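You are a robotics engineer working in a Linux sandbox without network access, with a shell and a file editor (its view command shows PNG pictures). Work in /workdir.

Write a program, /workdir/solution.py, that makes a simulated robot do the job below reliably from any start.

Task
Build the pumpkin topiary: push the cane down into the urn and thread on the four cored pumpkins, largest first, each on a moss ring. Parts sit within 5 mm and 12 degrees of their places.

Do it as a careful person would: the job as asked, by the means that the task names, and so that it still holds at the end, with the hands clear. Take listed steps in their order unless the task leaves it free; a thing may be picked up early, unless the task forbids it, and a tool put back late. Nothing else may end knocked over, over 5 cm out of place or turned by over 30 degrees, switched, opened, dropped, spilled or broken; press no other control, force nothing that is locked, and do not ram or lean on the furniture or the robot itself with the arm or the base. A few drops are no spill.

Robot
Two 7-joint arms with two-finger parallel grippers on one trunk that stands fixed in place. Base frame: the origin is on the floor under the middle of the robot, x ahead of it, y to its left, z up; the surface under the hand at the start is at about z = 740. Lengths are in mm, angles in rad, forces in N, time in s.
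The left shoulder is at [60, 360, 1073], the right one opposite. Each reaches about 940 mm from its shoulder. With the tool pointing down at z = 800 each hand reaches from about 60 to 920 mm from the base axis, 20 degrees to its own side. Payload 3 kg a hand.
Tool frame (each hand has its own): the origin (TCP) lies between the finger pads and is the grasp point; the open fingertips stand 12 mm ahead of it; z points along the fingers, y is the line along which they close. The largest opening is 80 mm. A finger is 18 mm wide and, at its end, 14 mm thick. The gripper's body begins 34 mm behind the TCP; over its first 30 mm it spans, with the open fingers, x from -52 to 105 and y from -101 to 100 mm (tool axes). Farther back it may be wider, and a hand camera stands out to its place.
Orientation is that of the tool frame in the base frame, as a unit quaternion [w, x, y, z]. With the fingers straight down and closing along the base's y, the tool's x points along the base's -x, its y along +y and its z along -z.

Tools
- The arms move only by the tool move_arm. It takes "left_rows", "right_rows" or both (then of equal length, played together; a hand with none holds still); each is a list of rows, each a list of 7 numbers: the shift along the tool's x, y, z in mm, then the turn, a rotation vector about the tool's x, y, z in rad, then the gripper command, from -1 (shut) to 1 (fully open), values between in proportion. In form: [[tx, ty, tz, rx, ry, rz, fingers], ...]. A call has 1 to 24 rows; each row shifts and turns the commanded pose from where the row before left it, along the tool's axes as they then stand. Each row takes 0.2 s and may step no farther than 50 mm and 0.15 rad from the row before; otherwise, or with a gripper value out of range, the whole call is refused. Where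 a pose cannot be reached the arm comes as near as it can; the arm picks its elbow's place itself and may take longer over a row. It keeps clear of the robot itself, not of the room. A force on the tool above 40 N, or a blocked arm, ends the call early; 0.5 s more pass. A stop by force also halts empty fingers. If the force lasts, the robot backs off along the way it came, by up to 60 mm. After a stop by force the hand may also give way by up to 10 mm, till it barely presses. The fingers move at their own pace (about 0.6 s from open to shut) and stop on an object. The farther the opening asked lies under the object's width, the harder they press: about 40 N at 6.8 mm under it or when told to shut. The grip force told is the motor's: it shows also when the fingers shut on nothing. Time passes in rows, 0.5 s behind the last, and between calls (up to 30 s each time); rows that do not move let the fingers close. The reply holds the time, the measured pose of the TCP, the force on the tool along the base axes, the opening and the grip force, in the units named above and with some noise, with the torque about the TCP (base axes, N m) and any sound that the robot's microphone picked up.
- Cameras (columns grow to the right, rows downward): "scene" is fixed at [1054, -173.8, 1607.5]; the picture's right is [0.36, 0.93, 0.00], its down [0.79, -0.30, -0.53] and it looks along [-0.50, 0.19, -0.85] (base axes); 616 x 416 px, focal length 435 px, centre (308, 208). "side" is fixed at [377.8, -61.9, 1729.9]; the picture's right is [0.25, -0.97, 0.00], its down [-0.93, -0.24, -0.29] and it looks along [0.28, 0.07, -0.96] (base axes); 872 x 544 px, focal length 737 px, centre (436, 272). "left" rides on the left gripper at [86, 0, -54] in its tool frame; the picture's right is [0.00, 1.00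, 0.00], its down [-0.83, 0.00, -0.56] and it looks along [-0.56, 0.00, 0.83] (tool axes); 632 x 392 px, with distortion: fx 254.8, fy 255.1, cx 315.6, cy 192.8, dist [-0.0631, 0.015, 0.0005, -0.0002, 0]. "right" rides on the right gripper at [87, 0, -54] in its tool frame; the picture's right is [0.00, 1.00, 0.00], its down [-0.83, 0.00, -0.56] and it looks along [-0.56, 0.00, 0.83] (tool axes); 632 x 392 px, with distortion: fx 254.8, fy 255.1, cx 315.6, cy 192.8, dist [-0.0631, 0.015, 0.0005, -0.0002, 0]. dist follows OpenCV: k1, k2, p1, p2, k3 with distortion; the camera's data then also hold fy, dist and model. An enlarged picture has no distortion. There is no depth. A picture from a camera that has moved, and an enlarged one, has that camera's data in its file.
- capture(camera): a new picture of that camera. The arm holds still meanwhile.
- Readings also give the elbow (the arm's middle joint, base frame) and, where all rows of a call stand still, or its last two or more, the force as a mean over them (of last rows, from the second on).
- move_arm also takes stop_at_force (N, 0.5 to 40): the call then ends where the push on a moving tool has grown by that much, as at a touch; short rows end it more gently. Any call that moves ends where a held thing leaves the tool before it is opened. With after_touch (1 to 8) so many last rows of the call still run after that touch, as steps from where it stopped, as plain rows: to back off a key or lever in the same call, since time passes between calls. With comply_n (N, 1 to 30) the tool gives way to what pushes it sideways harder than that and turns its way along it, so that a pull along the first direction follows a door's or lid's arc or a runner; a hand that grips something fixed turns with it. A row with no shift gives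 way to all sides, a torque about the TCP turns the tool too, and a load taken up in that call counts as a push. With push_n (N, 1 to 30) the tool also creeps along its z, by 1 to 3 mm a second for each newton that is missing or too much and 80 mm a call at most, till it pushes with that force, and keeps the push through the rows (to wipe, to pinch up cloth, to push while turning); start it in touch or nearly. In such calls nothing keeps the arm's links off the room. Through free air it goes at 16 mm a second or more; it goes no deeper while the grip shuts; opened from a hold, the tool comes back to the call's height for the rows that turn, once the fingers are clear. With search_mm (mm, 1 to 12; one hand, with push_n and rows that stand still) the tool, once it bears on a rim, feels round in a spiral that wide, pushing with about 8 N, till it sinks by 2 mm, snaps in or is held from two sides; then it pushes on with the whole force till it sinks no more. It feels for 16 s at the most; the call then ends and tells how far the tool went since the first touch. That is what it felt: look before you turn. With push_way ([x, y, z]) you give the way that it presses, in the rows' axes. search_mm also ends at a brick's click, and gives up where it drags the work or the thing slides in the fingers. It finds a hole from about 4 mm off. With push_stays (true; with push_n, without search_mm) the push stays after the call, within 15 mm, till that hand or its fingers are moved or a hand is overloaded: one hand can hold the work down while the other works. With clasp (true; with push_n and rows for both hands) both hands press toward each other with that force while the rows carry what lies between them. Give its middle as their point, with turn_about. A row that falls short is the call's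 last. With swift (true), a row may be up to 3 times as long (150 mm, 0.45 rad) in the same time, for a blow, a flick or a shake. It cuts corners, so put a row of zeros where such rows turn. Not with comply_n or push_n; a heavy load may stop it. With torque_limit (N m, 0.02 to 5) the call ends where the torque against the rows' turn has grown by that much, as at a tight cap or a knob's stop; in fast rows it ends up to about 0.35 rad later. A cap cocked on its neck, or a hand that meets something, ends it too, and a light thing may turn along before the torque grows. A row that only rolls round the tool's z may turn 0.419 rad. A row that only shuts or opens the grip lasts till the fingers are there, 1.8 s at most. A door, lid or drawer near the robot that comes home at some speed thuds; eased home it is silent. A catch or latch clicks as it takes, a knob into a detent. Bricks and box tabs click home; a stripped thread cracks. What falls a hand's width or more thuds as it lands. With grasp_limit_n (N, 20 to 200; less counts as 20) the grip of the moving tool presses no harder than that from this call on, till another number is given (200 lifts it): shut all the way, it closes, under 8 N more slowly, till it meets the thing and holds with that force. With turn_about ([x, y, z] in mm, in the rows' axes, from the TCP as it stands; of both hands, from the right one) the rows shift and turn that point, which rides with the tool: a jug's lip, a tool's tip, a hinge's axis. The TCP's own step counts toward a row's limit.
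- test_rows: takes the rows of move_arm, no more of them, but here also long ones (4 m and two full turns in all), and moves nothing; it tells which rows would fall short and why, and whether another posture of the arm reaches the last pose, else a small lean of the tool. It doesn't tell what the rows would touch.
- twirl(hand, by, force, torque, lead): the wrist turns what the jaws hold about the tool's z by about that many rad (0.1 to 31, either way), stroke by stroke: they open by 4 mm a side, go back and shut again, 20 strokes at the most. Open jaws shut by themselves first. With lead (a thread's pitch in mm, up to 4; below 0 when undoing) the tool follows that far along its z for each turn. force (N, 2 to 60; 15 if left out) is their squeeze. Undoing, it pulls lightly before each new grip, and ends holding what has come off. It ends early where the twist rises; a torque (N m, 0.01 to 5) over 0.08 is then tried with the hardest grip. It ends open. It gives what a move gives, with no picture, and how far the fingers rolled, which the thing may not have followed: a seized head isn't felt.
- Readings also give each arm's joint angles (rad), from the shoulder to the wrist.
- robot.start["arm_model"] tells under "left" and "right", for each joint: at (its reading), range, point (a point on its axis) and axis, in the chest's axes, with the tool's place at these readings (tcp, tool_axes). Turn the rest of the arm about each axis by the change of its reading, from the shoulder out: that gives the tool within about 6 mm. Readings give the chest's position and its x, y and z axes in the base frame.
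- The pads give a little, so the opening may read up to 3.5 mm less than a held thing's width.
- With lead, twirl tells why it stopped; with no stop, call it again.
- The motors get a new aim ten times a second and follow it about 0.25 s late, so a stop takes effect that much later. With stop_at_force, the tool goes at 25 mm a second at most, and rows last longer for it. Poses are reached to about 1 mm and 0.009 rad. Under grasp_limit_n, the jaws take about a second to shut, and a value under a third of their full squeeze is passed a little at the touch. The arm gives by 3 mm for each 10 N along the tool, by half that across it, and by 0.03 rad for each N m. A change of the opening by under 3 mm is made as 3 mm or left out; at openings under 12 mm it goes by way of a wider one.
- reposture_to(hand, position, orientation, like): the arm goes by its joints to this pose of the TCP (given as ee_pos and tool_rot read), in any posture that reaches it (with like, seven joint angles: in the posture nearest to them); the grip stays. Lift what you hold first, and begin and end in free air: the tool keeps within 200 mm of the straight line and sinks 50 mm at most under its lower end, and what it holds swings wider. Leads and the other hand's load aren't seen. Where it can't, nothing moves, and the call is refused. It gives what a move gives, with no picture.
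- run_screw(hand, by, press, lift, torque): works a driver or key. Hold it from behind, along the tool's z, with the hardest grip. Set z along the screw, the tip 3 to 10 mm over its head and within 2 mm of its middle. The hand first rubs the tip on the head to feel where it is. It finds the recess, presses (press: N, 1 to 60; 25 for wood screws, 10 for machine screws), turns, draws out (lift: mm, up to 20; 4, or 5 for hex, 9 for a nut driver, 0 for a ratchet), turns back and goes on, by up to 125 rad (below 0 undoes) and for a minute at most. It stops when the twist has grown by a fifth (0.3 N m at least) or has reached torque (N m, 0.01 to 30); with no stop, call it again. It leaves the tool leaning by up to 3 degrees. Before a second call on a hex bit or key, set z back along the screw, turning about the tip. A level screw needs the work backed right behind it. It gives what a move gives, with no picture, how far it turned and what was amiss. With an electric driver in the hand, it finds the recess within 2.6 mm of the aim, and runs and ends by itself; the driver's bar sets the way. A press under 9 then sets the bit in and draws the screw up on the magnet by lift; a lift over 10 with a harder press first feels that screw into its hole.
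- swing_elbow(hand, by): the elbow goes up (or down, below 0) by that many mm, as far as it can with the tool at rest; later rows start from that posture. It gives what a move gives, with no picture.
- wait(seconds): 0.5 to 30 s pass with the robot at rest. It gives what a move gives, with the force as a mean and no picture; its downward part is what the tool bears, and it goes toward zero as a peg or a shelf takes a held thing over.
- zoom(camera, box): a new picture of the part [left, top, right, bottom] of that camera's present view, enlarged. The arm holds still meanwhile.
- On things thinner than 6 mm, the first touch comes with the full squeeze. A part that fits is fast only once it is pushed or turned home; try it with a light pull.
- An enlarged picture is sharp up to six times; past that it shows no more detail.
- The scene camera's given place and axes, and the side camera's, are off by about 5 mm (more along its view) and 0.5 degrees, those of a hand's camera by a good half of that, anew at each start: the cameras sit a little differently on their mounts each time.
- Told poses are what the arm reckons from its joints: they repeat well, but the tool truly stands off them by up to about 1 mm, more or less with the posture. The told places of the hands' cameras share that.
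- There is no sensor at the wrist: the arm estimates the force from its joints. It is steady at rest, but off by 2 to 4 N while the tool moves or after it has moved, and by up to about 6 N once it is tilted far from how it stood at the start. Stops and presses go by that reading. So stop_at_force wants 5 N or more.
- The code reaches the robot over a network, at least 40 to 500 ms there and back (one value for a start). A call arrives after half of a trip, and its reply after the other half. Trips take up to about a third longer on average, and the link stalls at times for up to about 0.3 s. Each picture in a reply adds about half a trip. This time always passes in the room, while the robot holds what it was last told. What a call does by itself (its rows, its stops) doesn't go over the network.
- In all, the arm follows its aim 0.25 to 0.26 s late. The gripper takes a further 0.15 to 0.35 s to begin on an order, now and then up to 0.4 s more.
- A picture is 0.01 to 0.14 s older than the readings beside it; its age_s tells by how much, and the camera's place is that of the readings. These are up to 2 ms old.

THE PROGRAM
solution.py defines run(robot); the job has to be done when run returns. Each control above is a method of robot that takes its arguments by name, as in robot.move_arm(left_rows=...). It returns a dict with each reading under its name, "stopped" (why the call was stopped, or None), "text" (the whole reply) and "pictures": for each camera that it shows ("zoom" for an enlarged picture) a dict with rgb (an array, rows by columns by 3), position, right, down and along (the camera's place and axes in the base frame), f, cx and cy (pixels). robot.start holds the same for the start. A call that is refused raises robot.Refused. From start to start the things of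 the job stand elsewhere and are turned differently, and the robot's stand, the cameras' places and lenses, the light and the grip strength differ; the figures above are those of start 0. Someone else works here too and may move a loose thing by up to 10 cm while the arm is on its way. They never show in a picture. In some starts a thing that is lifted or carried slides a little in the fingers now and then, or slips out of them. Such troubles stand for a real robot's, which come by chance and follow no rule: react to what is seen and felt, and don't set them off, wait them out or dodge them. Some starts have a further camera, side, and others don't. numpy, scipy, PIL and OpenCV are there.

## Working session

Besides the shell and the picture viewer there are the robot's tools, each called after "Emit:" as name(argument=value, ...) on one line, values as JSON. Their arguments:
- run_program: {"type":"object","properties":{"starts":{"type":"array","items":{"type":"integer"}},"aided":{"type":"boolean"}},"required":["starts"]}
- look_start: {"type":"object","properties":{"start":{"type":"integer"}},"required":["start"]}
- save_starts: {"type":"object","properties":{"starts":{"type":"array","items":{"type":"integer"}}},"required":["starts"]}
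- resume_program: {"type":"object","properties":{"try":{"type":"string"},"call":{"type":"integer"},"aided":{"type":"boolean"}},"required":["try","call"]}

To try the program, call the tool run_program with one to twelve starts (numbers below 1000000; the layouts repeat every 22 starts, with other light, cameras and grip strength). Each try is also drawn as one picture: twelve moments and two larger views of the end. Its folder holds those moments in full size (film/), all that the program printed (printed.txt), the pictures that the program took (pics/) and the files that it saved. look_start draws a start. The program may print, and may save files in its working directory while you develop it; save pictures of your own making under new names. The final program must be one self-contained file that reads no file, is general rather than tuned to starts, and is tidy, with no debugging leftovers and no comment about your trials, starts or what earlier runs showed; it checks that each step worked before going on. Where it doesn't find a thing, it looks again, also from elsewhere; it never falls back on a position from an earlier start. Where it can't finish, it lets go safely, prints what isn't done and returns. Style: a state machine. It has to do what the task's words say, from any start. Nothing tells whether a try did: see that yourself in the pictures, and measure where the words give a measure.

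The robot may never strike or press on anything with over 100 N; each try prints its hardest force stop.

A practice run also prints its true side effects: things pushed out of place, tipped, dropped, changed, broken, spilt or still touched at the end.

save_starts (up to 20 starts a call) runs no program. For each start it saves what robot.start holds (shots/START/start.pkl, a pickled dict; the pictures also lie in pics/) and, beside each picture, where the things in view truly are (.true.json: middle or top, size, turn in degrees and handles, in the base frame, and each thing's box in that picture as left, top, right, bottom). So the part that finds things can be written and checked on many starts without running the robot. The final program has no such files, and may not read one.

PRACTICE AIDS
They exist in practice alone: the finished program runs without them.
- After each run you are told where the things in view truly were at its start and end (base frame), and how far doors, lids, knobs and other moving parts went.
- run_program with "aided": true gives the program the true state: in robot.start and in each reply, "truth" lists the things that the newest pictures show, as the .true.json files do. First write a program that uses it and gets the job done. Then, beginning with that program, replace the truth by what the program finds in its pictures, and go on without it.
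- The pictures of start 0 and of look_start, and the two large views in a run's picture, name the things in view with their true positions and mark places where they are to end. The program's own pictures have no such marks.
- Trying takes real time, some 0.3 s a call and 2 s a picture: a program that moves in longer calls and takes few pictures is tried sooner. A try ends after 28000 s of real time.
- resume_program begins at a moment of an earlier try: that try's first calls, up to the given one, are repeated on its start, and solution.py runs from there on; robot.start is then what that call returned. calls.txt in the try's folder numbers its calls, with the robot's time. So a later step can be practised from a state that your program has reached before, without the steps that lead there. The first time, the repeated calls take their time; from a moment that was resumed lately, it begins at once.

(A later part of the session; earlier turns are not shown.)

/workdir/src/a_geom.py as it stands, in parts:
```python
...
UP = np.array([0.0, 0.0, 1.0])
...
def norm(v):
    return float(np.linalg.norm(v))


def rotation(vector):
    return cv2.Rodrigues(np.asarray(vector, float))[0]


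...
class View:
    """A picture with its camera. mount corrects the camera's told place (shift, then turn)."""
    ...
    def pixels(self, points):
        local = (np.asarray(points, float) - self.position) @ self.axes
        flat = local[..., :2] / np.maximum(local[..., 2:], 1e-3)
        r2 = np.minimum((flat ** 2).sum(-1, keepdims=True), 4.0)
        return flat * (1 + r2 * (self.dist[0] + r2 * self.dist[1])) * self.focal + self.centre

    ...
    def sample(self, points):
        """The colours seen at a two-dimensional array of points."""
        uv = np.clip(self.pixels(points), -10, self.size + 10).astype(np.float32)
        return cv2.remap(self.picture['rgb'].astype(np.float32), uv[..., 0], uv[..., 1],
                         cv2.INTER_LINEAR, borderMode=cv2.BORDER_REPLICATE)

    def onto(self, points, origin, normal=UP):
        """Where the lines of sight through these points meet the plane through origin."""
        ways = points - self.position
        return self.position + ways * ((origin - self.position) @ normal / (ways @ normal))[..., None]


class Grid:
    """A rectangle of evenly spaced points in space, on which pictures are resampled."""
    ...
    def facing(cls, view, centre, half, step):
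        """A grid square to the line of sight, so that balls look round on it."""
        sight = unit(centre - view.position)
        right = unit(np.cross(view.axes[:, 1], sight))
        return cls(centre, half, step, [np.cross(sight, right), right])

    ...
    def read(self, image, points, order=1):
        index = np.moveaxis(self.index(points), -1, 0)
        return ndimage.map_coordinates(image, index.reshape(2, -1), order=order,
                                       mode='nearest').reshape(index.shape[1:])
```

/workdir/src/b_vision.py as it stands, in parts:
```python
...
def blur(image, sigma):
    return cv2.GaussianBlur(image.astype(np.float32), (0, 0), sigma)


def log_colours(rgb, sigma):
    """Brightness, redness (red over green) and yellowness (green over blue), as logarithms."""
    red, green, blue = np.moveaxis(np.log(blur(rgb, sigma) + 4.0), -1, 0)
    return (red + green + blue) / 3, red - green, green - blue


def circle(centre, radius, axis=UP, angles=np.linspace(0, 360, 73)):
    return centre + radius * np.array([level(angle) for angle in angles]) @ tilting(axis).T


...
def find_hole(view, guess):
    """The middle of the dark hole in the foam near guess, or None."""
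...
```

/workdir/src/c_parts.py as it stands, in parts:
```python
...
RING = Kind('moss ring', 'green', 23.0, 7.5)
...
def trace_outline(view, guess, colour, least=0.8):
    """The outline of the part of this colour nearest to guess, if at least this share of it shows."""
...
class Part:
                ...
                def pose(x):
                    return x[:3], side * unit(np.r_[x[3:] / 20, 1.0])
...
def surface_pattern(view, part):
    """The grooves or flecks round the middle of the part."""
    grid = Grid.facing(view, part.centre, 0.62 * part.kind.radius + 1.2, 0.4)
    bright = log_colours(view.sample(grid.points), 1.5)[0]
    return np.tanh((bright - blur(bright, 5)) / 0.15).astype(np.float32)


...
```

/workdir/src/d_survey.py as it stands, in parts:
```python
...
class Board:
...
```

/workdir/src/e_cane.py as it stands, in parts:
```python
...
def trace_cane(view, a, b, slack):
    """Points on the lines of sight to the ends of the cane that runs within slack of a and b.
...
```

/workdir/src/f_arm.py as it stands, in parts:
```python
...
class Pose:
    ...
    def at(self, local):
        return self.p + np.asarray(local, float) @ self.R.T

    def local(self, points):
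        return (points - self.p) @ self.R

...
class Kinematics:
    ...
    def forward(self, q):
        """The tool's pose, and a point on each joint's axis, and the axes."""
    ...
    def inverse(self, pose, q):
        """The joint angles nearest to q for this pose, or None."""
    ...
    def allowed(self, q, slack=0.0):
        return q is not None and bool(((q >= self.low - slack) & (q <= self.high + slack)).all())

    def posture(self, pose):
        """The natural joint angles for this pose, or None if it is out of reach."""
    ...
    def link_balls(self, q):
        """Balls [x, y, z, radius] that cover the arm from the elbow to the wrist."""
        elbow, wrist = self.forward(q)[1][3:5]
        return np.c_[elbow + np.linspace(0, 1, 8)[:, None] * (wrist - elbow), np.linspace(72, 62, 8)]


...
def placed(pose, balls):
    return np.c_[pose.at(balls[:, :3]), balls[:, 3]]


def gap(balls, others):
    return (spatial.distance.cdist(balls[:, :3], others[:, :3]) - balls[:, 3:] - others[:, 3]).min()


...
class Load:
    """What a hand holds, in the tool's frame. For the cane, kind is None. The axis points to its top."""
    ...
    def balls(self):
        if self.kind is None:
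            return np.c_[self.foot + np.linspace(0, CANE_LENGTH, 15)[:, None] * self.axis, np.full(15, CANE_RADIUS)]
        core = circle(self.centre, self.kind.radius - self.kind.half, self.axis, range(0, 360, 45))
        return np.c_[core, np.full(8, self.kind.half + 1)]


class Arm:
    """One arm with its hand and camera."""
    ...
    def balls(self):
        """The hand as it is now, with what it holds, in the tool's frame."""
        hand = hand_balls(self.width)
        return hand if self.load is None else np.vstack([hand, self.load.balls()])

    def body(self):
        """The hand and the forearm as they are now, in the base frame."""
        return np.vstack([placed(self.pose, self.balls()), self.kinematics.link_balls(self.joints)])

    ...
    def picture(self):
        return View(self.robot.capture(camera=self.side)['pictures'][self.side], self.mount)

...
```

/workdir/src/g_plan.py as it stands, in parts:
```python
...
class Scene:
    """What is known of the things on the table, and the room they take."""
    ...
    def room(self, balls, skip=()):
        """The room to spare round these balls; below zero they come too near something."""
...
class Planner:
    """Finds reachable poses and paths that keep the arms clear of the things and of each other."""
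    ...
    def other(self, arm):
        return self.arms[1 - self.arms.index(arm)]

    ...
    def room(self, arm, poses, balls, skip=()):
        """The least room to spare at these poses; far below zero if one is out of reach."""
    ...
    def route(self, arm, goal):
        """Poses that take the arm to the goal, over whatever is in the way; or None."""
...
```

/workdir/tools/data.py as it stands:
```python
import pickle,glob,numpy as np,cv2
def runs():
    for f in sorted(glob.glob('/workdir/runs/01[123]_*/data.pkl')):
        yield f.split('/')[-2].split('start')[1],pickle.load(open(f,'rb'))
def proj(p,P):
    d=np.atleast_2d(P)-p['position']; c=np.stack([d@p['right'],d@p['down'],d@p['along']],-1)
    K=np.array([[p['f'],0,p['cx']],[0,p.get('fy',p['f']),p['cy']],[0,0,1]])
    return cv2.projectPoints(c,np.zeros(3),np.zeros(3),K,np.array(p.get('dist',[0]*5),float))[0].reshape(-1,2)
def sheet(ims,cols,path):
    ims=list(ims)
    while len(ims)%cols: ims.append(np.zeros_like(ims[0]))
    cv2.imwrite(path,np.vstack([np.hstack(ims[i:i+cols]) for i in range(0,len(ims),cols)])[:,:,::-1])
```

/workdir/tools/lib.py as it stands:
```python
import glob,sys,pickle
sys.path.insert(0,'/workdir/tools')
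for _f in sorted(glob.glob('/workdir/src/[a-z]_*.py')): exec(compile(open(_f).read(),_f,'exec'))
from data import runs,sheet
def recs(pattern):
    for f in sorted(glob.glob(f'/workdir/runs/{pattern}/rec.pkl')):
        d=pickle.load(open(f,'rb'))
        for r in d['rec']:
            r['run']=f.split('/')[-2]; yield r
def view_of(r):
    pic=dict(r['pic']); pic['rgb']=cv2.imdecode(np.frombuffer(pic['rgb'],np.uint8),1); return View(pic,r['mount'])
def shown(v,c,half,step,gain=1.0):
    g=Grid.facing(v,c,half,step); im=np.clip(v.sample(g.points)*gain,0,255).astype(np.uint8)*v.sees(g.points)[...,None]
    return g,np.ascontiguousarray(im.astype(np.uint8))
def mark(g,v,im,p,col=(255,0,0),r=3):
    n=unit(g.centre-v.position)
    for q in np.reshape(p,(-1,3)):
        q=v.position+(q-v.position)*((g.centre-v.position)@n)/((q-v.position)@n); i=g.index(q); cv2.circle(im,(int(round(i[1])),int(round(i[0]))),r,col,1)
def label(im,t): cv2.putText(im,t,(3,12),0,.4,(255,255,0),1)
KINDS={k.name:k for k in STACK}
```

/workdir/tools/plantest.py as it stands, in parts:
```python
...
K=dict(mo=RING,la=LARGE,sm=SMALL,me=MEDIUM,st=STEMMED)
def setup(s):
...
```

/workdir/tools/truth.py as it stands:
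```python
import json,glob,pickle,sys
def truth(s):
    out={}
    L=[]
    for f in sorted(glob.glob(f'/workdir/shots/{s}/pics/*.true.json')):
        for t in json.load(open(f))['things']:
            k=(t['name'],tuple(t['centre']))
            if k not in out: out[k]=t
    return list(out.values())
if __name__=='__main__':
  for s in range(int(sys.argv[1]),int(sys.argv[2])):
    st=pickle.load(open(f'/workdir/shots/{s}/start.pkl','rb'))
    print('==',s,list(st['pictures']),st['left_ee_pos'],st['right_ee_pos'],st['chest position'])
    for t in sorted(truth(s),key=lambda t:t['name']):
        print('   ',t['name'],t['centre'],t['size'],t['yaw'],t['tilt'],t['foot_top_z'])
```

```bash
cd /workdir && cat > /tmp/a.py <<'EOF'
exec(open('/workdir/tools/lib.py').read())
np.set_printoptions(precision=1,suppress=True)
ims=[];ref=None;rows=[]
for r in recs('017_start*'):
    if 'look_at_part' in r['caller']:
        L=r['loads'][r['side']=='right']; P=Pose(L[3],L[4]); part=Part(KINDS[L[0]],P.at(L[1]),P.R@L[2]); v=view_of(r)
        T=min((t for t in r['truth'] if t['name'][:3]==L[0][:3]),key=lambda t:norm(t['centre']-part.centre))
        tl=P.local(np.array(T['centre']))-L[1]
        pat=surface_pattern(v,part); g,im=shown(v,part.centre,34,0.4)
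        if r['state']=='pick': ref=(pat,im,tl,T['tilt'])
        else:
            f=cv2.matchTemplate(ref[0],pat[3:-3,3:-3],cv2.TM_CCOEFF_NORMED).max()
            print(r['run'][4:],r['n'],L[0][:3],f'{f:.2f}',ref[2],ref[3],'->',tl,T['tilt'])
            if f<0.6 and len(ims)<24: label(im,f"{r['run'][9:]} {r['n']} {f:.2f} t{T['tilt']}"); ims+=[ref[1],im]
sheet(ims,8,'/workdir/view/a.png')
EOF
python3 /tmp/a.py
```

```text
start1 227 mos 0.79 [ 0.5  0.3 -0.2] 0 -> [ 2.  -0.3  0.8] 0
start1 249 lar 0.87 [-0.1  0.3 -0.8] 1 -> [-0.2  0.5 -0.9] 1
start1 274 mos 0.61 [1.4 0.3 0.7] 0 -> [0.9 0.6 0.2] 0
start1 323 med 0.87 [-0.3 -0.4  0.4] 0 -> [0.  0.1 0.7] 0
start1 346 mos 0.76 [ 0.5  0.2 -0.2] 1 -> [ 0.6 -0.2 -0.4] 1
start1 372 sma 0.76 [ 0.3 -0.2  1. ] 0 -> [1.  0.1 0.8] 0
start1 395 mos 0.83 [ 0.4 -0.1 -0.3] 0 -> [ 0.7 -0.6  0.4] 0
start1 421 ste 0.89 [ 3.4  0.3 -3.7] 1 -> [ 4.1 -0.4 -3.5] 1
start10 274 mos 0.42 [1.2 0.4 0.5] 0 -> [1.6 0.3 1.6] 0
start10 329 mos 0.34 [1.4 0.4 0.7] 0 -> [ 2.  -0.2  1.6] 0
start10 392 mos 0.37 [1.2 0.3 0.5] 0 -> [1.7 0.1 2.1] 0
start10 460 mos 0.37 [ 1.8 -0.2  1.1] 0 -> [ 1.4 -0.1  1.4] 0
start10 517 mos 0.42 [1.6 0.1 0.9] 0 -> [2.5 0.6 1.8] 0
start10 573 mos 0.30 [1.3 0.4 0.6] 0 -> [-0.8  0.2  2. ] 0
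start10 643 mos 0.34 [1.8 0.6 1.1] 0 -> [ 1.8 -0.2  1.1] 0
start10 697 mos 0.39 [2.  0.2 1.2] 0 -> [2.5 0.  0.7] 1
start10 753 mos 0.40 [1.5 0.2 0.8] 0 -> [2.7 0.8 1.7] 0
start14 256 mos 0.62 [ 0.4  0.4 -0.3] 0 -> [ 0.6 -0.1  0.5] 0
start16 179 mos 0.51 [0.9 0.3 0.2] 0 -> [ 0.1 -0.2  0.4] 0
start16 229 mos 0.74 [ 0.7  0.4 -0. ] 0 -> [ 0.8 -0.2  0.7] 0
start16 275 lar 0.82 [0.8 0.3 0.1] 1 -> [ 0.2 -0.   0.8] 1
start16 304 mos 0.51 [ 1.1 -0.5  0.3] 0 -> [ 1.2 -0.5  0.2] 0
start16 354 mos 0.49 [ 1.3 -0.7 -0.8] 0 -> [ 1.2 -0.5  0.1] 0
start16 436 mos 0.66 [0.9 0.5 0.2] 1 -> [1.7 0.3 0.4] 1
start16 466 med 0.90 [ 0.2  0.4 -0.5] 1 -> [ 0.3  0.3 -0.4] 1
start16 495 mos 0.63 [0.9 0.1 0.2] 0 -> [ 1.1 -0.3  1. ] 0
start16 523 sma 0.75 [ 0.1  0.2 -0.6] 0 -> [-0.1  0.7 -0.6] 1
start16 549 mos 0.73 [1.4 0.9 0.7] 1 -> [ 2.1 -0.2  0.5] 1
start16 575 ste 0.97 [ 3.5  0.1 -3.5] 2 -> [ 4.7  0.  -3.4] 2
start18 295 mos 0.69 [ 1.2 -0.8  0.5] 0 -> [ 0.9 -0.2  0.5] 0
start18 324 lar 0.84 [ 0.2 -0.3 -0.5] 0 -> [-0.1  0.2 -0.1] 0
start18 352 mos 0.57 [ 0.7 -0.1 -0.1] 0 -> [ 0.6  0.9 -0.1] 0
start18 401 mos 0.53 [ 0.7  0.5 -0.1] 0 -> [ 0.3  0.3 -0.1] 0
start18 450 mos 0.53 [ 0.6 -0.3 -0.1] 0 -> [1.5 0.1 0.4] 0
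start18 502 mos 0.54 [ 0.6 -0.3 -0.1] 0 -> [ 0.4  0.2 -0.3] 0
start18 595 mos 0.40 [ 0.7  0.1 -0. ] 0 -> [-0.2 -0.1  0.7] 1
start18 654 mos 0.51 [ 0.4  0.1 -0.3] 0 -> [-0.1 -0.  -0.1] 0
start18 714 mos 0.54 [ 0.1 -0.2 -0.6] 0 -> [-0.2  0.6  0.5] 1
start18 816 mos 0.56 [ 0.4  0.6 -0.3] 0 -> [-0.  -0.3 -0.2] 0
start18 865 mos 0.52 [0.9 0.4 0.2] 0 -> [0.  0.2 0.2] 0
start6 156 mos 0.66 [ 0.4  0.5 -0.3] 0 -> [-0.4  0.2  0. ] 0
start6 184 lar 0.91 [ 0.5  0.5 -0.2] 0 -> [ 0.3  0.2 -0.3] 0
start6 209 mos 0.60 [1.5 0.1 0.8] 0 -> [ 2.  -0.5  0.8] 0
start6 258 mos 0.65 [1.3 0.2 0.6] 0 -> [2.3 0.4 1.9] 0
start6 286 med 0.91 [1.5 0.9 0.8] 1 -> [ 1.6 -0.4  1.1] 1
```

View /workdir/view/a.png

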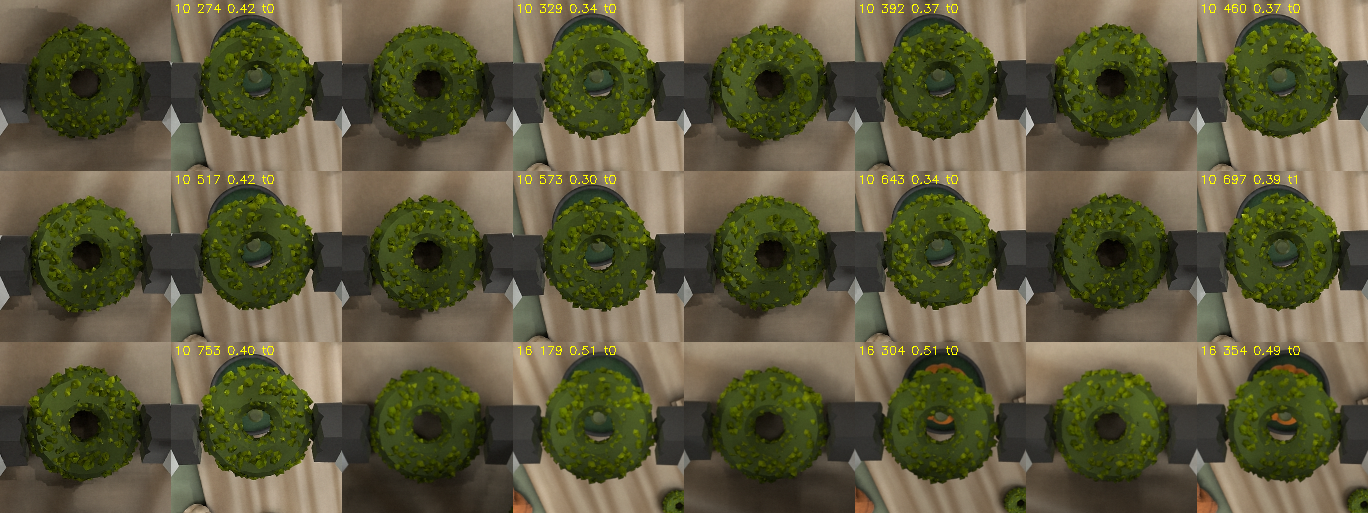

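```bash
cd /workdir && cat > /tmp/a.py <<'EOF'
exec(open('/workdir/tools/lib.py').read())
np.set_printoptions(precision=2,suppress=True,linewidth=200)
pairs=[]
for r in recs('017_start*'):
    if 'look_at_part' in r['caller']:
        L=r['loads'][r['side']=='right']; P=Pose(L[3],L[4]); part=Part(KINDS[L[0]],P.at(L[1]),P.R@L[2]); v=view_of(r)
        if r['state']=='pick': ref=(v,part)
        else: pairs.append((ref,(v,part),P))
def pat(view,part,ch,sig,rad,off=np.zeros(3),sc=1):
    grid = Grid.facing(view, part.centre, rad * part.kind.radius + 1.2, 0.4)
    pts=part.centre+(grid.points-part.centre)*sc+off
    b,r,y = log_colours(view.sample(pts), sig)
    im={'b':b,'y':y,'r':r,'ry':r+y}[ch]
    d=im-blur(im,5)
    mouth=view.onto(part.centre+part.axis*(part.kind.top or 7),part.centre,np.cross(*grid.axes))
    rr=np.linalg.norm(grid.points-mouth,axis=-1); r0=np.linalg.norm(grid.points-part.centre,axis=-1)
    m=(r0<rad*part.kind.radius)&((rr>9) if part.kind is RING else 1)
    return (np.tanh(d/np.abs(d[m>0]).mean()/1.5)*m).astype(np.float32)
def ncc(a,b): return cv2.matchTemplate(a,b[3:-3,3:-3],cv2.TM_CCOEFF_NORMED).max()
for ring in (True,False):
  for ch,sig,rad in (('b',1.5,.8),('y',1.5,.8),('r',1.5,.8),('ry',1.5,.8),('ry',2,.8),('ry',1.5,.7),('b',1.5,.62)):
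    pos=[];neg=[];neg2=[]
    for (v0,p0),(v1,p1),P in pairs:
        if (p0.kind is RING)!=ring: continue
        a=pat(v0,p0,ch,sig,rad); pos.append(ncc(a,pat(v1,p1,ch,sig,rad)))
        neg.append(ncc(a,pat(v1,p1,ch,sig,rad,P.R@np.array([2.1,0,2.1]),1.05))); neg2.append(ncc(a,pat(v1,p1,ch,sig,rad,P.R@np.array([0,3,0]),1.0)))
    print(ring,ch,sig,rad,'pos',np.sort(pos)[:5],'neg',np.sort(neg)[-3:],np.sort(neg2)[-3:])
EOF
python3 /tmp/a.py
```

```text
True b 1.5 0.8 pos [0.55 0.67 0.71 0.72 0.72] neg [0.38 0.49 0.6 ] [0.58 0.6  0.64]
True y 1.5 0.8 pos [0.64 0.88 0.91 0.92 0.92] neg [0.53 0.58 0.66] [0.61 0.64 0.68]
True r 1.5 0.8 pos [0.63 0.68 0.69 0.69 0.7 ] neg [0.42 0.44 0.53] [0.57 0.58 0.6 ]
True ry 1.5 0.8 pos [0.64 0.88 0.91 0.91 0.92] neg [0.53 0.58 0.66] [0.61 0.65 0.69]
True ry 2 0.8 pos [0.69 0.89 0.92 0.92 0.92] neg [0.59 0.63 0.7 ] [0.66 0.69 0.73]
True ry 1.5 0.7 pos [0.69 0.88 0.88 0.89 0.9 ] neg [0.46 0.56 0.65] [0.59 0.63 0.66]
True b 1.5 0.62 pos [0.51 0.55 0.56 0.58 0.58] neg [0.44 0.53 0.62] [0.52 0.53 0.55]
False b 1.5 0.8 pos [0.76 0.76 0.84 0.85 0.87] neg [0.79 0.82 0.84] [0.55 0.55 0.55]
False y 1.5 0.8 pos [0.52 0.63 0.69 0.7  0.81] neg [0.75 0.78 0.82] [0.51 0.54 0.64]
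False r 1.5 0.8 pos [0.79 0.8  0.81 0.82 0.82] neg [0.77 0.77 0.81] [0.49 0.59 0.62]
False ry 1.5 0.8 pos [0.65 0.71 0.75 0.79 0.86] neg [0.78 0.81 0.83] [0.53 0.55 0.71]
False ry 2 0.8 pos [0.66 0.74 0.78 0.8  0.87] neg [0.81 0.84 0.87] [0.59 0.59 0.74]
False ry 1.5 0.7 pos [0.67 0.72 0.76 0.78 0.84] neg [0.78 0.82 0.84] [0.51 0.52 0.72]
False b 1.5 0.62 pos [0.68 0.68 0.78 0.82 0.84] neg [0.78 0.81 0.82] [0.48 0.49 0.5 ]
```

```bash
cd /workdir && cat > tools/fails.py <<'EOF'
import sys; _pat=sys.argv[1:]; sys.argv=sys.argv[:1]
exec(open('/workdir/tools/plantest.py').read())
np.set_printoptions(precision=2,suppress=True)
def restore(f):
    st=pickle.load(open('/workdir/shots/0/start.pkl','rb')); rd=dict(f['readings']); robot=types.SimpleNamespace(start=dict(rd,pictures=st['pictures']))
    arms=[Arm(robot,h,rd) for h in('left','right')]; S=Scene(); vars(S).update(f['scene']); S.board=f['board'] and Board(*f['board'])
    S.parts=[Part(KINDS[p[0]],*p[1:]) for p in f['parts']]
    for a,l in zip(arms,f['loads']): a.load=l and Load(KINDS.get(l[0]),l[1],l[2])
    return S,Planner(S,arms),arms[f['side']=='right'],Pose(*f['goal'])
def fails(pattern):
    for fn in sorted(glob.glob(f'/workdir/runs/{pattern}/rec.pkl')):
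        for f in pickle.load(open(fn,'rb')).get('fails',[]): yield fn.split('/')[-2],f
if __name__=='__main__':
  last=None
  for run,f in fails(_pat[0]):
    S,P,arm,goal=restore(f); K=arm.kinematics
    if last is not None and norm(last-arm.joints)<.01: continue
    last=arm.joints
    print(run,f['why'],'at',arm.pose.p.round(),'goal',goal.p.round(),'load',arm.load and arm.load.kind and arm.load.kind.name,'route now',P.route(arm,goal) is not None)
    print('   q',arm.joints,'nat',K.posture(arm.pose),'goal',K.posture(goal),'room',round(S.room(arm.body())),'gap',round(gap(arm.body(),P.other(arm).body())))
EOF
python3 tools/fails.py '017*'
```

```text
017_start10 the left hand lost what it held at [682. 219. 932.] goal [682. 219. 828.] load None route now True
   q [ 0.23  0.9  -0.27  1.09  0.61  1.87  0.51] nat [-0.01  0.88  0.13  1.12  0.36  1.79  0.63] goal [-0.    1.02  0.13  1.14  0.34  1.64  0.57] room 33 gap 482
017_start16 the left hand lost what it held at [586.  71. 878.] goal [ 738.   52. 1049.] load None route now True
   q [ 1.01  0.42 -0.46  2.17 -1.37  0.45 -0.94] nat [ 1.11  0.45 -0.57  2.18 -1.33  0.41 -0.95] goal [0.09 0.74 0.25 1.17 0.63 1.37 1.33] room 76 gap 221
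017_start18 the left hand lost what it held at [655. 161. 866.] goal [634.   2. 910.] load None route now True
   q [ 0.08  0.59  0.13  1.79  0.58  0.99 -0.04] nat [ 0.    0.6   0.22  1.79  0.52  0.97 -0.  ] goal [-0.22  0.82  0.59  1.84  1.52  1.11 -0.25] room 95 gap 465
017_start18 the left arm finds no free way at [750. 365. 951.] goal [ 380.  340. 1130.] load None route now False
   q [ 0.53  0.66 -0.67  1.58  0.45  1.05  0.85] nat [-0.    0.55 -0.    1.6  -0.    0.99  1.1 ] goal [ 0.06 -0.77  0.    2.6   0.    1.31  0.06] room 33 gap 455
017_start18 the left arm finds no free way at [750. 362. 952.] goal [ 380.  340. 1130.] load None route now False
   q [ 0.48  0.63 -0.59  1.59  0.4   1.04  0.87] nat [-0.    0.55  0.    1.6   0.    0.99  1.1 ] goal [ 0.06 -0.77  0.    2.6   0.    1.31  0.06] room 36 gap 463
017_start18 the right hand lost what it held at [ 654.  -60. 1030.] goal [655. -60. 828.] load None route now True
   q [ 0.81  0.25 -0.29  2.01 -1.03  0.59 -1.48] nat [ 0.87  0.26 -0.35  2.01 -1.01  0.59 -1.49] goal [ 1.16  0.79 -0.73  1.96 -1.03  0.18 -1.12] room 110 gap 205
017_start3 the right arm finds no free way at [ 706.   57. 1045.] goal [ 380. -340. 1130.] load None route now False
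   q [ 0.55  0.83  0.04  0.89 -0.03  1.43  0.64] nat [ 0.57  0.82 -0.    0.9  -0.    1.42  0.63] goal [ 0.06 -0.77 -0.    2.6  -0.    1.31  0.06] room 199 gap 265
017_start6 the left hand lost what it held at [ 706.  194. 1006.] goal [ 774.  114. 1049.] load None route now True
   q [ 0.9   0.45 -0.61  1.79 -0.41  0.9  -0.22] nat [ 0.57  0.4  -0.22  1.78 -0.6   0.96 -0.11] goal [0.   0.78 0.24 1.1  0.62 1.38 1.34] room 82 gap 343
017_start6 the right arm finds no free way at [671. 167. 838.] goal [ 380. -340. 1130.] load None route now False
   q [ 0.94  0.98 -0.26  1.32 -0.58  0.52  1.37] nat [ 1.    1.   -0.34  1.33 -0.47  0.49  1.32] goal [ 0.06 -0.77 -0.    2.6  -0.    1.31  0.06] room 53 gap 134
```

```bash
cd /workdir && cat > /tmp/a.py <<'EOF'
import sys; sys.argv=['x','none']
exec(open('/workdir/tools/fails.py').read())
last=None
for run,f in fails('017*'):
    S,P,arm,goal=restore(f); K=arm.kinematics
    if 'free way' not in f['why'] or (last is not None and norm(last-arm.joints)<.1): continue
    last=arm.joints; print(run)
    a,b=arm.pose,goal; l=K.posture(goal); q=arm.joints; ob=P.other(arm).body()
    count = int(max(norm(b.p - a.p) / 40, np.abs(l - arm.joints).max() / 0.11)) + 1
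    for t in np.arange(1,count+1)/count:
        pose=Pose(a.p + (b.p - a.p) * t, K.forward(arm.joints + (l - arm.joints) * t)[0].R); q=K.inverse(pose,q)
        if q is None: print('none'); break
        body=np.vstack([placed(pose,arm.balls()),K.link_balls(q)])
        print(' ',pose.p.round(),q,K.allowed(q,.07),round(S.room(body)),round(gap(body,ob)))
# how the real arm picks its elbow
dev=[]
for fn in sorted(glob.glob('/workdir/runs/017*/rec.pkl')):
    for n,s,q,p,r,rows,t in pickle.load(open(fn,'rb'))['moves']:
        K=P.arms[s=='right'].kinematics; pose=Pose(np.array(p),Rotation.from_quat([*r[1:],r[0]]).as_matrix()); nat=K.posture(pose)
        if nat is not None: dev.append((norm(K.forward(np.array(q))[1][3]-K.forward(nat)[1][3]),np.abs(nat-q).max(),q[2]-nat[2]))
dev=np.array(dev); print(len(dev),np.percentile(dev,[1,10,50,90,99,100],axis=0).T)
EOF
python3 /tmp/a.py | awk 'NR%2==1 || /start/ || /\[\[/ || /^ \[/'
```

```text
017_start18
  [693. 361. 978.] [ 0.56  0.45 -0.67  1.8   0.43  1.06  0.69] True 15 484
  [ 636.  357. 1006.] [ 0.6   0.24 -0.68  1.99  0.38  1.07  0.55] True 5 518
  [ 579.  354. 1033.] [ 0.64 -0.   -0.69  2.16  0.25  1.07  0.45] True 38 549
  [ 522.  350. 1061.] [ 0.64 -0.26 -0.66  2.32  0.06  1.09  0.41] True 92 529
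  [ 465.  346. 1089.] [ 0.6  -0.51 -0.57  2.45 -0.11  1.15  0.39] True 154 500
  [ 408.  342. 1116.] [ 0.56 -0.73 -0.45  2.55 -0.24  1.27  0.36] True 222 483
017_start18
  [693. 358. 979.] [ 0.5   0.42 -0.59  1.81  0.39  1.04  0.71] True 19 490
  [ 636.  355. 1007.] [ 0.53  0.21 -0.6   2.    0.33  1.04  0.57] True 12 521
  [ 579.  352. 1034.] [ 0.56 -0.02 -0.6   2.18  0.22  1.04  0.46] True 45 546
  [ 522.  348. 1062.] [ 0.56 -0.26 -0.58  2.33  0.06  1.07  0.4 ] True 98 526
  [ 465.  345. 1089.] [ 0.53 -0.49 -0.5   2.46 -0.09  1.14  0.37] True 158 497
  [ 408.  342. 1116.] [ 0.51 -0.72 -0.4   2.56 -0.21  1.27  0.33] True 223 482
017_start3
  [ 665.    7. 1055.] [ 0.52  0.52  0.04  1.37 -0.03  1.25  0.6 ] True 188 271
  [ 624.  -42. 1066.] [ 0.49  0.31  0.03  1.67 -0.02  1.17  0.56] True 155 283
  [ 584.  -92. 1077.] [ 0.46  0.12  0.02  1.9  -0.02  1.12  0.51] True 125 290
  [ 543. -142. 1087.] [ 0.43 -0.06 -0.    2.1  -0.02  1.11  0.46] True 97 310
  [ 502. -191. 1098.] [ 0.41 -0.24 -0.04  2.27 -0.02  1.12  0.4 ] True 70 342
  [ 461. -241. 1109.] [ 0.38 -0.42 -0.07  2.41 -0.05  1.16  0.34] True 46 381
  [ 421. -290. 1119.] [ 0.34 -0.6  -0.12  2.52 -0.08  1.22  0.27] True 25 427
  [ 380. -340. 1130.] [ 0.28 -0.78 -0.18  2.6  -0.13  1.32  0.19] True 11 476
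017_start6
  [654. 137. 855.] [ 0.95  0.86 -0.27  1.49 -0.58  0.53  1.39] True 66 122
  [619.  77. 890.] [ 0.95  0.63 -0.26  1.76 -0.57  0.57  1.37] True 84 119
  [585.  18. 924.] [ 0.91  0.42 -0.25  1.98 -0.53  0.62  1.3 ] True 111 147
  [551. -42. 958.] [ 0.86  0.21 -0.24  2.17 -0.46  0.67  1.18] True 152 196
  [ 517. -102.  993.] [ 0.82 -0.01 -0.25  2.33 -0.39  0.74  1.02] True 174 252
  [ 483. -161. 1027.] [ 0.78 -0.23 -0.29  2.46 -0.33  0.85  0.86] True 119 296
  [ 448. -221. 1061.] [ 0.75 -0.46 -0.34  2.55 -0.32  0.99  0.71] True 65 352
  [ 414. -280. 1096.] [ 0.7  -0.67 -0.4   2.59 -0.32  1.17  0.56] True 20 415
  [ 380. -340. 1130.] [ 0.64 -0.86 -0.45  2.59 -0.34  1.37  0.4 ] True -10 477
2614 [[  0.44   2.71  28.06 105.28 167.8  240.64]
 [  0.     0.04   0.25   0.7    1.24   1.34]
 [ -0.93  -0.55  -0.     0.46   0.73   1.02]]
```

```bash
cd /workdir && cat > /tmp/a.py <<'EOF'
import sys; sys.argv=['x','none']
exec(open('/workdir/tools/fails.py').read())
S,P,arms=setup(0)
err=[];park=[]
for fn in sorted(glob.glob('/workdir/runs/017*/rec.pkl')):
    last={}
    for n,s,q,p,r,rows,t in pickle.load(open(fn,'rb'))['moves']:
        K=P.arms[s=='right'].kinematics; q=np.array(q); pose=Pose(np.array(p),Rotation.from_quat([*r[1:],r[0]]).as_matrix())
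        if s in last and len(rows)>5 and np.abs(np.array(rows)[:,:3]).sum()>200:
            qq,pp=last[s]; q0=qq
            for row in rows:
                pp=Pose(pp.at(row[:3]),pp.R@rotation(row[3:6])); qq=K.inverse(pp,qq)
                if qq is None: break
            nat=K.posture(pose)
            if qq is not None and nat is not None:
                e=lambda a:K.forward(a)[1][3]
                err.append((norm(e(qq)-e(q)),norm(e(nat)-e(q)),q0[2],qq[2],q[2],nat[2],len(rows)))
        last[s]=q,pose
        if abs(p[0]-380)<5 and abs(p[2]-1130)<5: park.append((s=='right',*q,*K.forward(q)[1][3]))
err=np.array(err); print(len(err),np.percentile(err[:,:2],[10,50,90,99],axis=0).T)
print(err[::len(err)//25])
park=np.array(park); np.set_printoptions(linewidth=200)
for s in (0,1): print(np.percentile(park[park[:,0]==s][:,1:],[0,10,50,90,100],axis=0))
EOF
python3 /tmp/a.py
```

```text
970 [[  0.63   2.17   5.04   9.73]
 [  2.28  22.32  77.55 161.33]]
[[  2.32  11.37   0.11  -0.05  -0.04  -0.     8.  ]
 [  3.19  33.68   0.78   0.75   0.77   0.6   24.  ]
 [  7.41  39.35   0.06   0.67   0.7    0.82  20.  ]
 [  2.89  26.78   0.24  -0.08  -0.1    0.    17.  ]
 [  1.22   0.78   0.16   0.14   0.14   0.13  19.  ]
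 [  2.85  23.27  -0.12   0.18   0.2   -0.    14.  ]
 [  0.54  30.47  -0.16  -0.15  -0.14   0.13  23.  ]
 [  1.89   4.01  -0.11  -0.06  -0.05   0.    13.  ]
 [  2.47  69.1    0.45   0.24   0.24  -0.    15.  ]
 [  5.62  33.13   0.03  -0.01  -0.05  -0.32  24.  ]
 [  0.38   1.57  -0.06  -0.01  -0.01  -0.     8.  ]
 [  1.96  44.93   0.3    0.39   0.39   0.07   7.  ]
 [  0.79  24.72   0.29   0.14   0.13  -0.11  21.  ]
 [  3.18  43.44   0.01  -0.14  -0.15   0.    14.  ]
 [  3.3   15.43   0.12  -0.04  -0.05   0.    13.  ]
 [  5.05 162.93  -0.79  -0.53  -0.52  -0.    17.  ]
 [  0.5   71.32  -0.64  -0.6   -0.6    0.     6.  ]
 [  3.05  38.87  -0.52  -0.49  -0.47   0.     7.  ]
 [  0.63  85.67  -0.01  -0.29  -0.29   0.    16.  ]
 [  2.27   0.38  -0.04  -0.     0.    -0.     7.  ]
 [  2.31   8.06  -0.02  -0.02  -0.05   0.03   9.  ]
 [  2.21  75.03  -0.56  -0.62  -0.64   0.     8.  ]
 [  3.51  16.97   0.37   0.26   0.25   0.    16.  ]
 [  0.21   0.81   0.07  -0.07  -0.07   0.     8.  ]
 [  2.9   12.11  -0.13  -0.04  -0.04  -0.    16.  ]
 [  0.34   1.64   0.73   0.51   0.49   0.    20.  ]]
[[  -0.33   -0.92   -0.54    2.57   -0.43    1.29   -0.17 -102.78  280.85 1321.54]
 [  -0.01   -0.84   -0.38    2.59   -0.29    1.3     0.03 -100.95  354.6  1341.47]
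 [   0.22   -0.78   -0.13    2.6    -0.09    1.31    0.15  -95.73  405.24 1355.28]
 [   0.55   -0.77    0.06    2.61    0.04    1.35    0.35  -80.19  481.01 1357.45]
 [   0.77   -0.76    0.31    2.62    0.23    1.41    0.49  -59.44  534.93 1358.84]]
[[  -0.57   -0.96   -0.59    2.57   -0.48    1.29   -0.31 -103.19 -556.45 1308.99]
 [  -0.2    -0.82   -0.3     2.59   -0.22    1.3    -0.09 -100.73 -454.09 1344.9 ]
 [   0.16   -0.78   -0.08    2.6    -0.06    1.31    0.12  -97.12 -393.15 1355.72]
 [   0.44   -0.77    0.21    2.61    0.15    1.34    0.27  -86.08 -310.09 1357.5 ]
 [   0.85   -0.76    0.48    2.62    0.37    1.45    0.55  -50.66 -222.32 1358.88]]
```

```bash
cd /workdir && python3 - <<'EOF'
import glob,json
for s in range(0,40):
    j=json.load(open(glob.glob(f'/workdir/shots/{s}/pics/*scene.json')[0]))
    print(s,[round(v) for v in j['position']],[round(v,2) for v in j['along']],end=' | ')
EOF
```

```text
0 [1054, -174, 1608] [-0.5, 0.19, -0.85] | 1 [1096, -408, 1546] [-0.45, 0.41, -0.79] | 2 [915, -417, 1563] [-0.38, 0.48, -0.79] | 3 [930, 525, 1598] [-0.29, -0.5, -0.82] | 4 [1066, -554, 1404] [-0.48, 0.59, -0.65] | 5 [934, 614, 1450] [-0.36, -0.61, -0.71] | 6 [194, -507, 1330] [0.57, 0.6, -0.56] | 7 [1106, 236, 1510] [-0.55, -0.33, -0.76] | 8 [988, -229, 1534] [-0.39, 0.47, -0.79] | 9 [763, 730, 1423] [-0.22, -0.7, -0.68] | 10 [1078, -179, 1600] [-0.5, 0.31, -0.81] | 11 [879, 1009, 1613] [-0.21, -0.75, -0.62] | 12 [659, 590, 1470] [-0.0, -0.7, -0.72] | 13 [1092, -441, 1514] [-0.5, 0.44, -0.75] | 14 [676, 828, 1372] [-0.13, -0.79, -0.6] | 15 [1058, -420, 1476] [-0.47, 0.54, -0.7] | 16 [899, 651, 1499] [-0.28, -0.62, -0.73] | 17 [692, -353, 1597] [-0.07, 0.59, -0.81] | 18 [782, -509, 1581] [-0.14, 0.57, -0.81] | 19 [1053, -558, 1423] [-0.48, 0.6, -0.64] |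 20 [829, 423, 1566] [-0.29, -0.48, -0.83] | 21 [970, 393, 1562] [-0.36, -0.46, -0.81] | 22 [1038, -465, 1459] [-0.54, 0.46, -0.7] | 23 [231, -551, 1393] [0.51, 0.61, -0.6] | 24 [1020, -445, 1469] [-0.53, 0.5, -0.69] | 25 [1110, -20, 1606] [-0.53, 0.15, -0.83] | 26 [707, 940, 1579] [-0.07, -0.81, -0.58] | 27 [756, 624, 1501] [-0.14, -0.64, -0.75] | 28 [965, -423, 1526] [-0.34, 0.52, -0.79] | 29 [890, 604, 1345] [-0.43, -0.73, -0.53] | 30 [774, 694, 1436] [-0.28, -0.67, -0.69] | 31 [795, 767, 1351] [-0.26, -0.76, -0.6] | 32 [1007, -400, 1540] [-0.42, 0.54, -0.73] | 33 [953, 902, 1708] [-0.25, -0.67, -0.7] | 34 [1058, 252, 1582] [-0.44, -0.31, -0.84] | 35 [1078, -567, 1414] [-0.45, 0.62, -0.64] | 36 [1077, -312, 1465] [-0.52, 0.47, -0.71] | 37 [820, 628, 1512] [-0.19, -0.65, -0.74] | 38 [941, 966, 1672] [-0.21, -0.73, -0.65] | 39 [1119, 328, 1598] [-0.56, -0.21, -0.81] | 
```

```bash
cd /workdir && cat > /tmp/a.py <<'EOF'
exec(open('/workdir/tools/lib.py').read())
from truth import truth
ims=[]
for s in (14,29,26,11):
    st=pickle.load(open(f'/workdir/shots/{s}/start.pkl','rb')); v=View(st['pictures']['scene']); im=v.picture['rgb'].copy()
    b=[t for t in truth(s) if 'board' in t['name']][0]['centre']
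    for x in (-200,0,200,400,600):
        for z in (740,900,1100,1300):
            u=v.pixels(np.array([x,b[1]-620,z])).astype(int); cv2.circle(im,tuple(u),2,(255,0,0),-1); cv2.putText(im,f'{x},{z}',tuple(u),0,.3,(255,255,0),1)
    ims.append(im)
sheet(ims,2,'/workdir/view/a.png')
EOF
python3 /tmp/a.py
```

```text
(no output)
```

View /workdir/view/a.png

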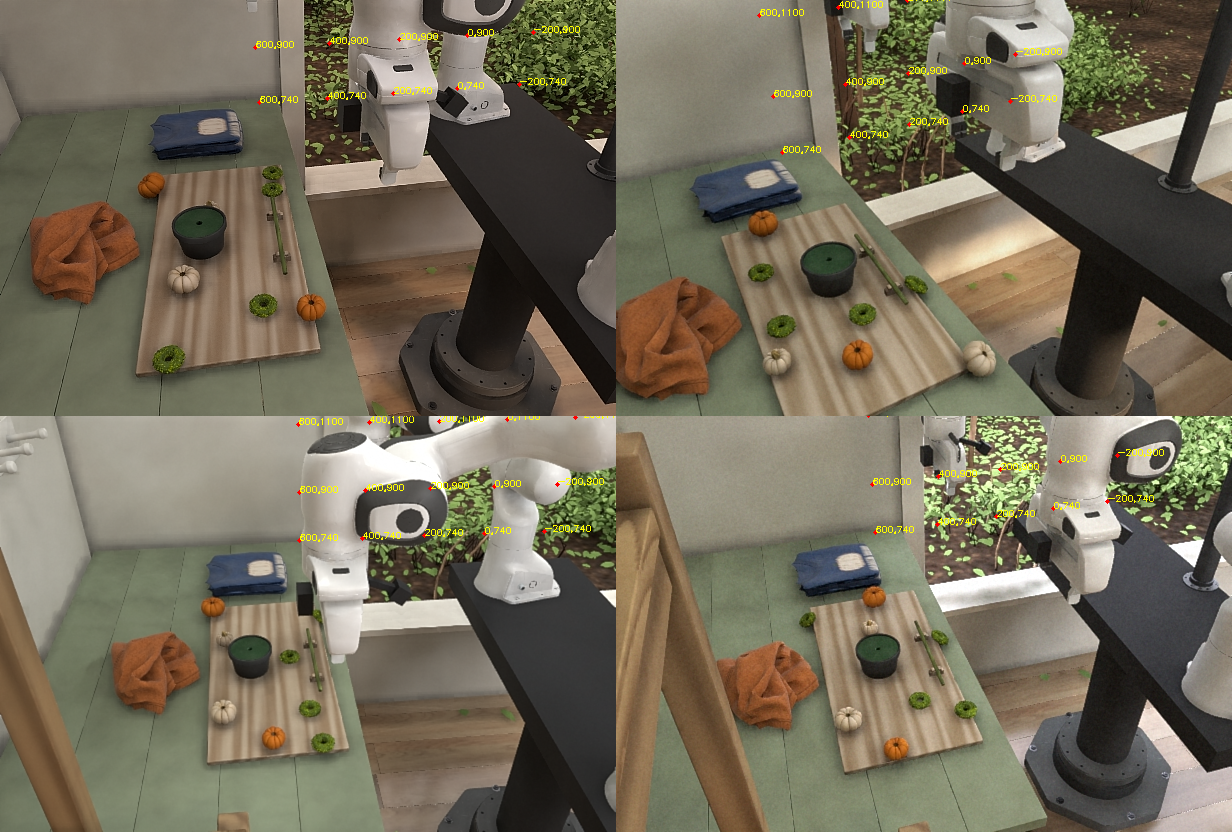

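```bash
cd /workdir && cat > /tmp/a.py <<'EOF'
exec(open('/workdir/tools/lib.py').read())
np.set_printoptions(precision=1,suppress=True,linewidth=200)
ims=[]
for r in recs('017_start3'):
    if 'calibrate' in r['caller'] and r['n']<30:
        v=view_of(r); print(r['n'],r['side'],v.position,find_hole(v,np.array([782,183,808.])))
for r in recs('017_start8'):
    if r['state']=='aim_cane' and r['n']<260:
        v=view_of(r); L=[l for l in r['loads'] if l][0]; P=Pose(L[3],L[4]); foot=P.at(L[1]-L[2]*111.5)
        t=trace_cane(v,foot,foot+75*UP,40); h=find_hole(v,r['hole']); print(r['n'],r['side'],v.position,foot,t,h)
        im=v.picture['rgb'].copy(); 
        if t is not None: cv2.line(im,*map(tuple,v.pixels(t).astype(int)),(255,0,0),1)
        ims.append(cv2.resize(im,(474,292)))
n=0
for r in recs('017_start14'):
    if r['state']=='examine' and r['part'][0][:2] in('la','sm') and abs(r['part'][1][0]-853)<25 and n<3:
        v=view_of(r); c=r['part'][1]; o=trace_outline(v,c,'orange',0); print(r['n'],r['part'],o and (o.q,o.dbg)); n+=1
        im=v.picture['rgb'].copy(); ims.append(cv2.resize(im,(474,292)))
sheet(ims[-6:],3,'/workdir/view/a.png')
EOF
python3 /tmp/a.py; grep "take_stock\|examine" runs/017_start14/log.txt | head -14 | cut -c1-600
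```

```text
8 right [ 621.    64.2 1096. ] [783.1 181.3 806.5]
10 right [ 620.9   63.9 1097.6] [781.9 184.7 806.5]
18 right [ 619.3   61.5 1097. ] [783.4 181.8 806.5]
20 right [ 618.7   62.3 1097.6] [781.8 184.8 806.5]
28 right [ 621.4   61.9 1096.9] [783.7 181.6 806.5]
113 right [ 661.3 -108.1 1004.4] [782.2  66.8 841.7] [[782.2  66.8 843.4]
 [782.2  66.8 938.2]] [782.8  68.1 806.5]
165 right [ 661.3 -108.5 1004.2] [782.4  67.8 841.1] [[782.8  67.6 843.6]
 [782.8  67.6 939.2]] [782.8  68.1 806.5]
235 right [ 661.4 -108.6 1005.6] [782.4  66.8 842.9] [[782.5  66.7 844.2]
 [781.7  67.3 939.7]] [782.6  67.6 806.5]
74 ('large pumpkin', array([848.5, -88.7, 767. ]), array([0., 0., 1.])) ((1.0, 0.99), (0, 0))
76 ('large pumpkin', array([848.5, -88.7, 767. ]), array([0., 0., 1.])) ((1.0, 1.0), (0, 0))
78 ('large pumpkin', array([848.5, -88.7, 767. ]), array([0., 0., 1.])) ((1.0, 0.98), (0, 0))
37 take_stock t=62 cpu=8.1 (([('mo', ([797.3, 358.3, 758. ]), False), ('mo', ([652.1, 279.6, 758. ]), False), ('mo', ([ 592.1, -100.4,  758. ]), False), ('mo', ([600. , -36.8, 758. ]), False), ('la', ([848.5, -88.7, 767. ]), False), ('sm', ([578.2, 303.9, 767. ]), False), ('st', ([729.8,  21.4, 767. ]), False), ('me', ([779. , 207.6, 767. ]), False)], ([[606.2,   2.6, 761.5],       [609. , 226.1, 762.3]])), ['0.97@0.7', '0.96@1.2'])
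54 examine t=81 cpu=0.3 ('mo', ([797.3, 358.3, 758. ]), '->', 'mo', ([797.1, 358.4, 759.5]), 0, True)
59 examine t=86 cpu=0.2 ('mo', ([652.1, 279.6, 758. ]), '->', 'mo', ([652.5, 280.2, 759.5]), 0, True)
63 examine t=95 cpu=0.3 ('mo', ([ 592.1, -100.4,  758. ]), '->', 'mo', ([ 592.4, -100.7,  759.5]), 0, True)
68 examine t=101 cpu=0.3 ('mo', ([600. , -36.8, 758. ]), '->', 'mo', ([600.4, -36.8, 759.5]), 0, True)
72 examine t=122 cpu=0.9 ('la', ([848.5, -88.7, 767. ]), '->', 'mo', ([600.4, -36.8, 759.5]), 0, True)
85 examine t=129 cpu=0.4 ('sm', ([578.2, 303.9, 767. ]), '->', 'sm', ([578.7, 304.7, 767.5]), 0, True)
89 examine t=135 cpu=0.4 ('st', ([729.8,  21.4, 767. ]), '->', 'st', ([731.5,  21.1, 766. ]), 0, True)
93 examine t=141 cpu=0.3 ('me', ([779. , 207.6, 767. ]), '->', 'me', ([778.9, 209. , 769.5]), 0, True)
97 take_stock t=152 cpu=7.3 (([('mo', ([797.1, 358.4, 759.5]), True), ('mo', ([652.5, 280.2, 759.5]), True), ('mo', ([ 592.4, -100.7,  759.5]), True), ('mo', ([600.4, -36.8, 759.5]), True), ('sm', ([578.7, 304.7, 767.5]), True), ('st', ([731.5,  21.1, 766. ]), True), ('me', ([778.9, 209. , 769.5]), True), ('la', ([849.6, -88.1, 767. ]), False)], ([[605.2,   1.7, 761.8],       [607.6, 224.9, 762. ]])), ['0.97@0.7', '0.97@1.3'])
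114 examine t=182 cpu=0.9 ('la', ([849.6, -88.1, 767. ]), '->', 'me', ([778.9, 209. , 769.5]), 0, True)
127 take_stock t=195 cpu=6.0 (([('mo', ([797.1, 358.4, 759.5]), True), ('mo', ([652.5, 280.2, 759.5]), True), ('mo', ([ 592.4, -100.7,  759.5]), True), ('mo', ([600.4, -36.8, 759.5]), True), ('sm', ([578.7, 304.7, 767.5]), True), ('st', ([731.5,  21.1, 766. ]), True), ('me', ([778.9, 209. , 769.5]), True), ('la', ([849.8, -89. , 767. ]), False), ('me', ([796.8, 531.2, 767. ]), False), ('me', ([662.2, 544.6, 767. ]), False)], ([[606.2,   5.7, 761.3],       [608.9, 195.5, 762.5]])), ['0.97@0.8', '0.97@0.9'])
144 examine t=225 cpu=0.8 ('la', ([849.8, -89. , 767. ]), '->', 'me', ([662.2, 544.6, 767. ]), 0, False)
157 examine t=240 cpu=0.9 ('me', ([796.8, 531.2, 767. ]), '->', 'me', ([662.2, 544.6, 767. ]), 0, False)
```

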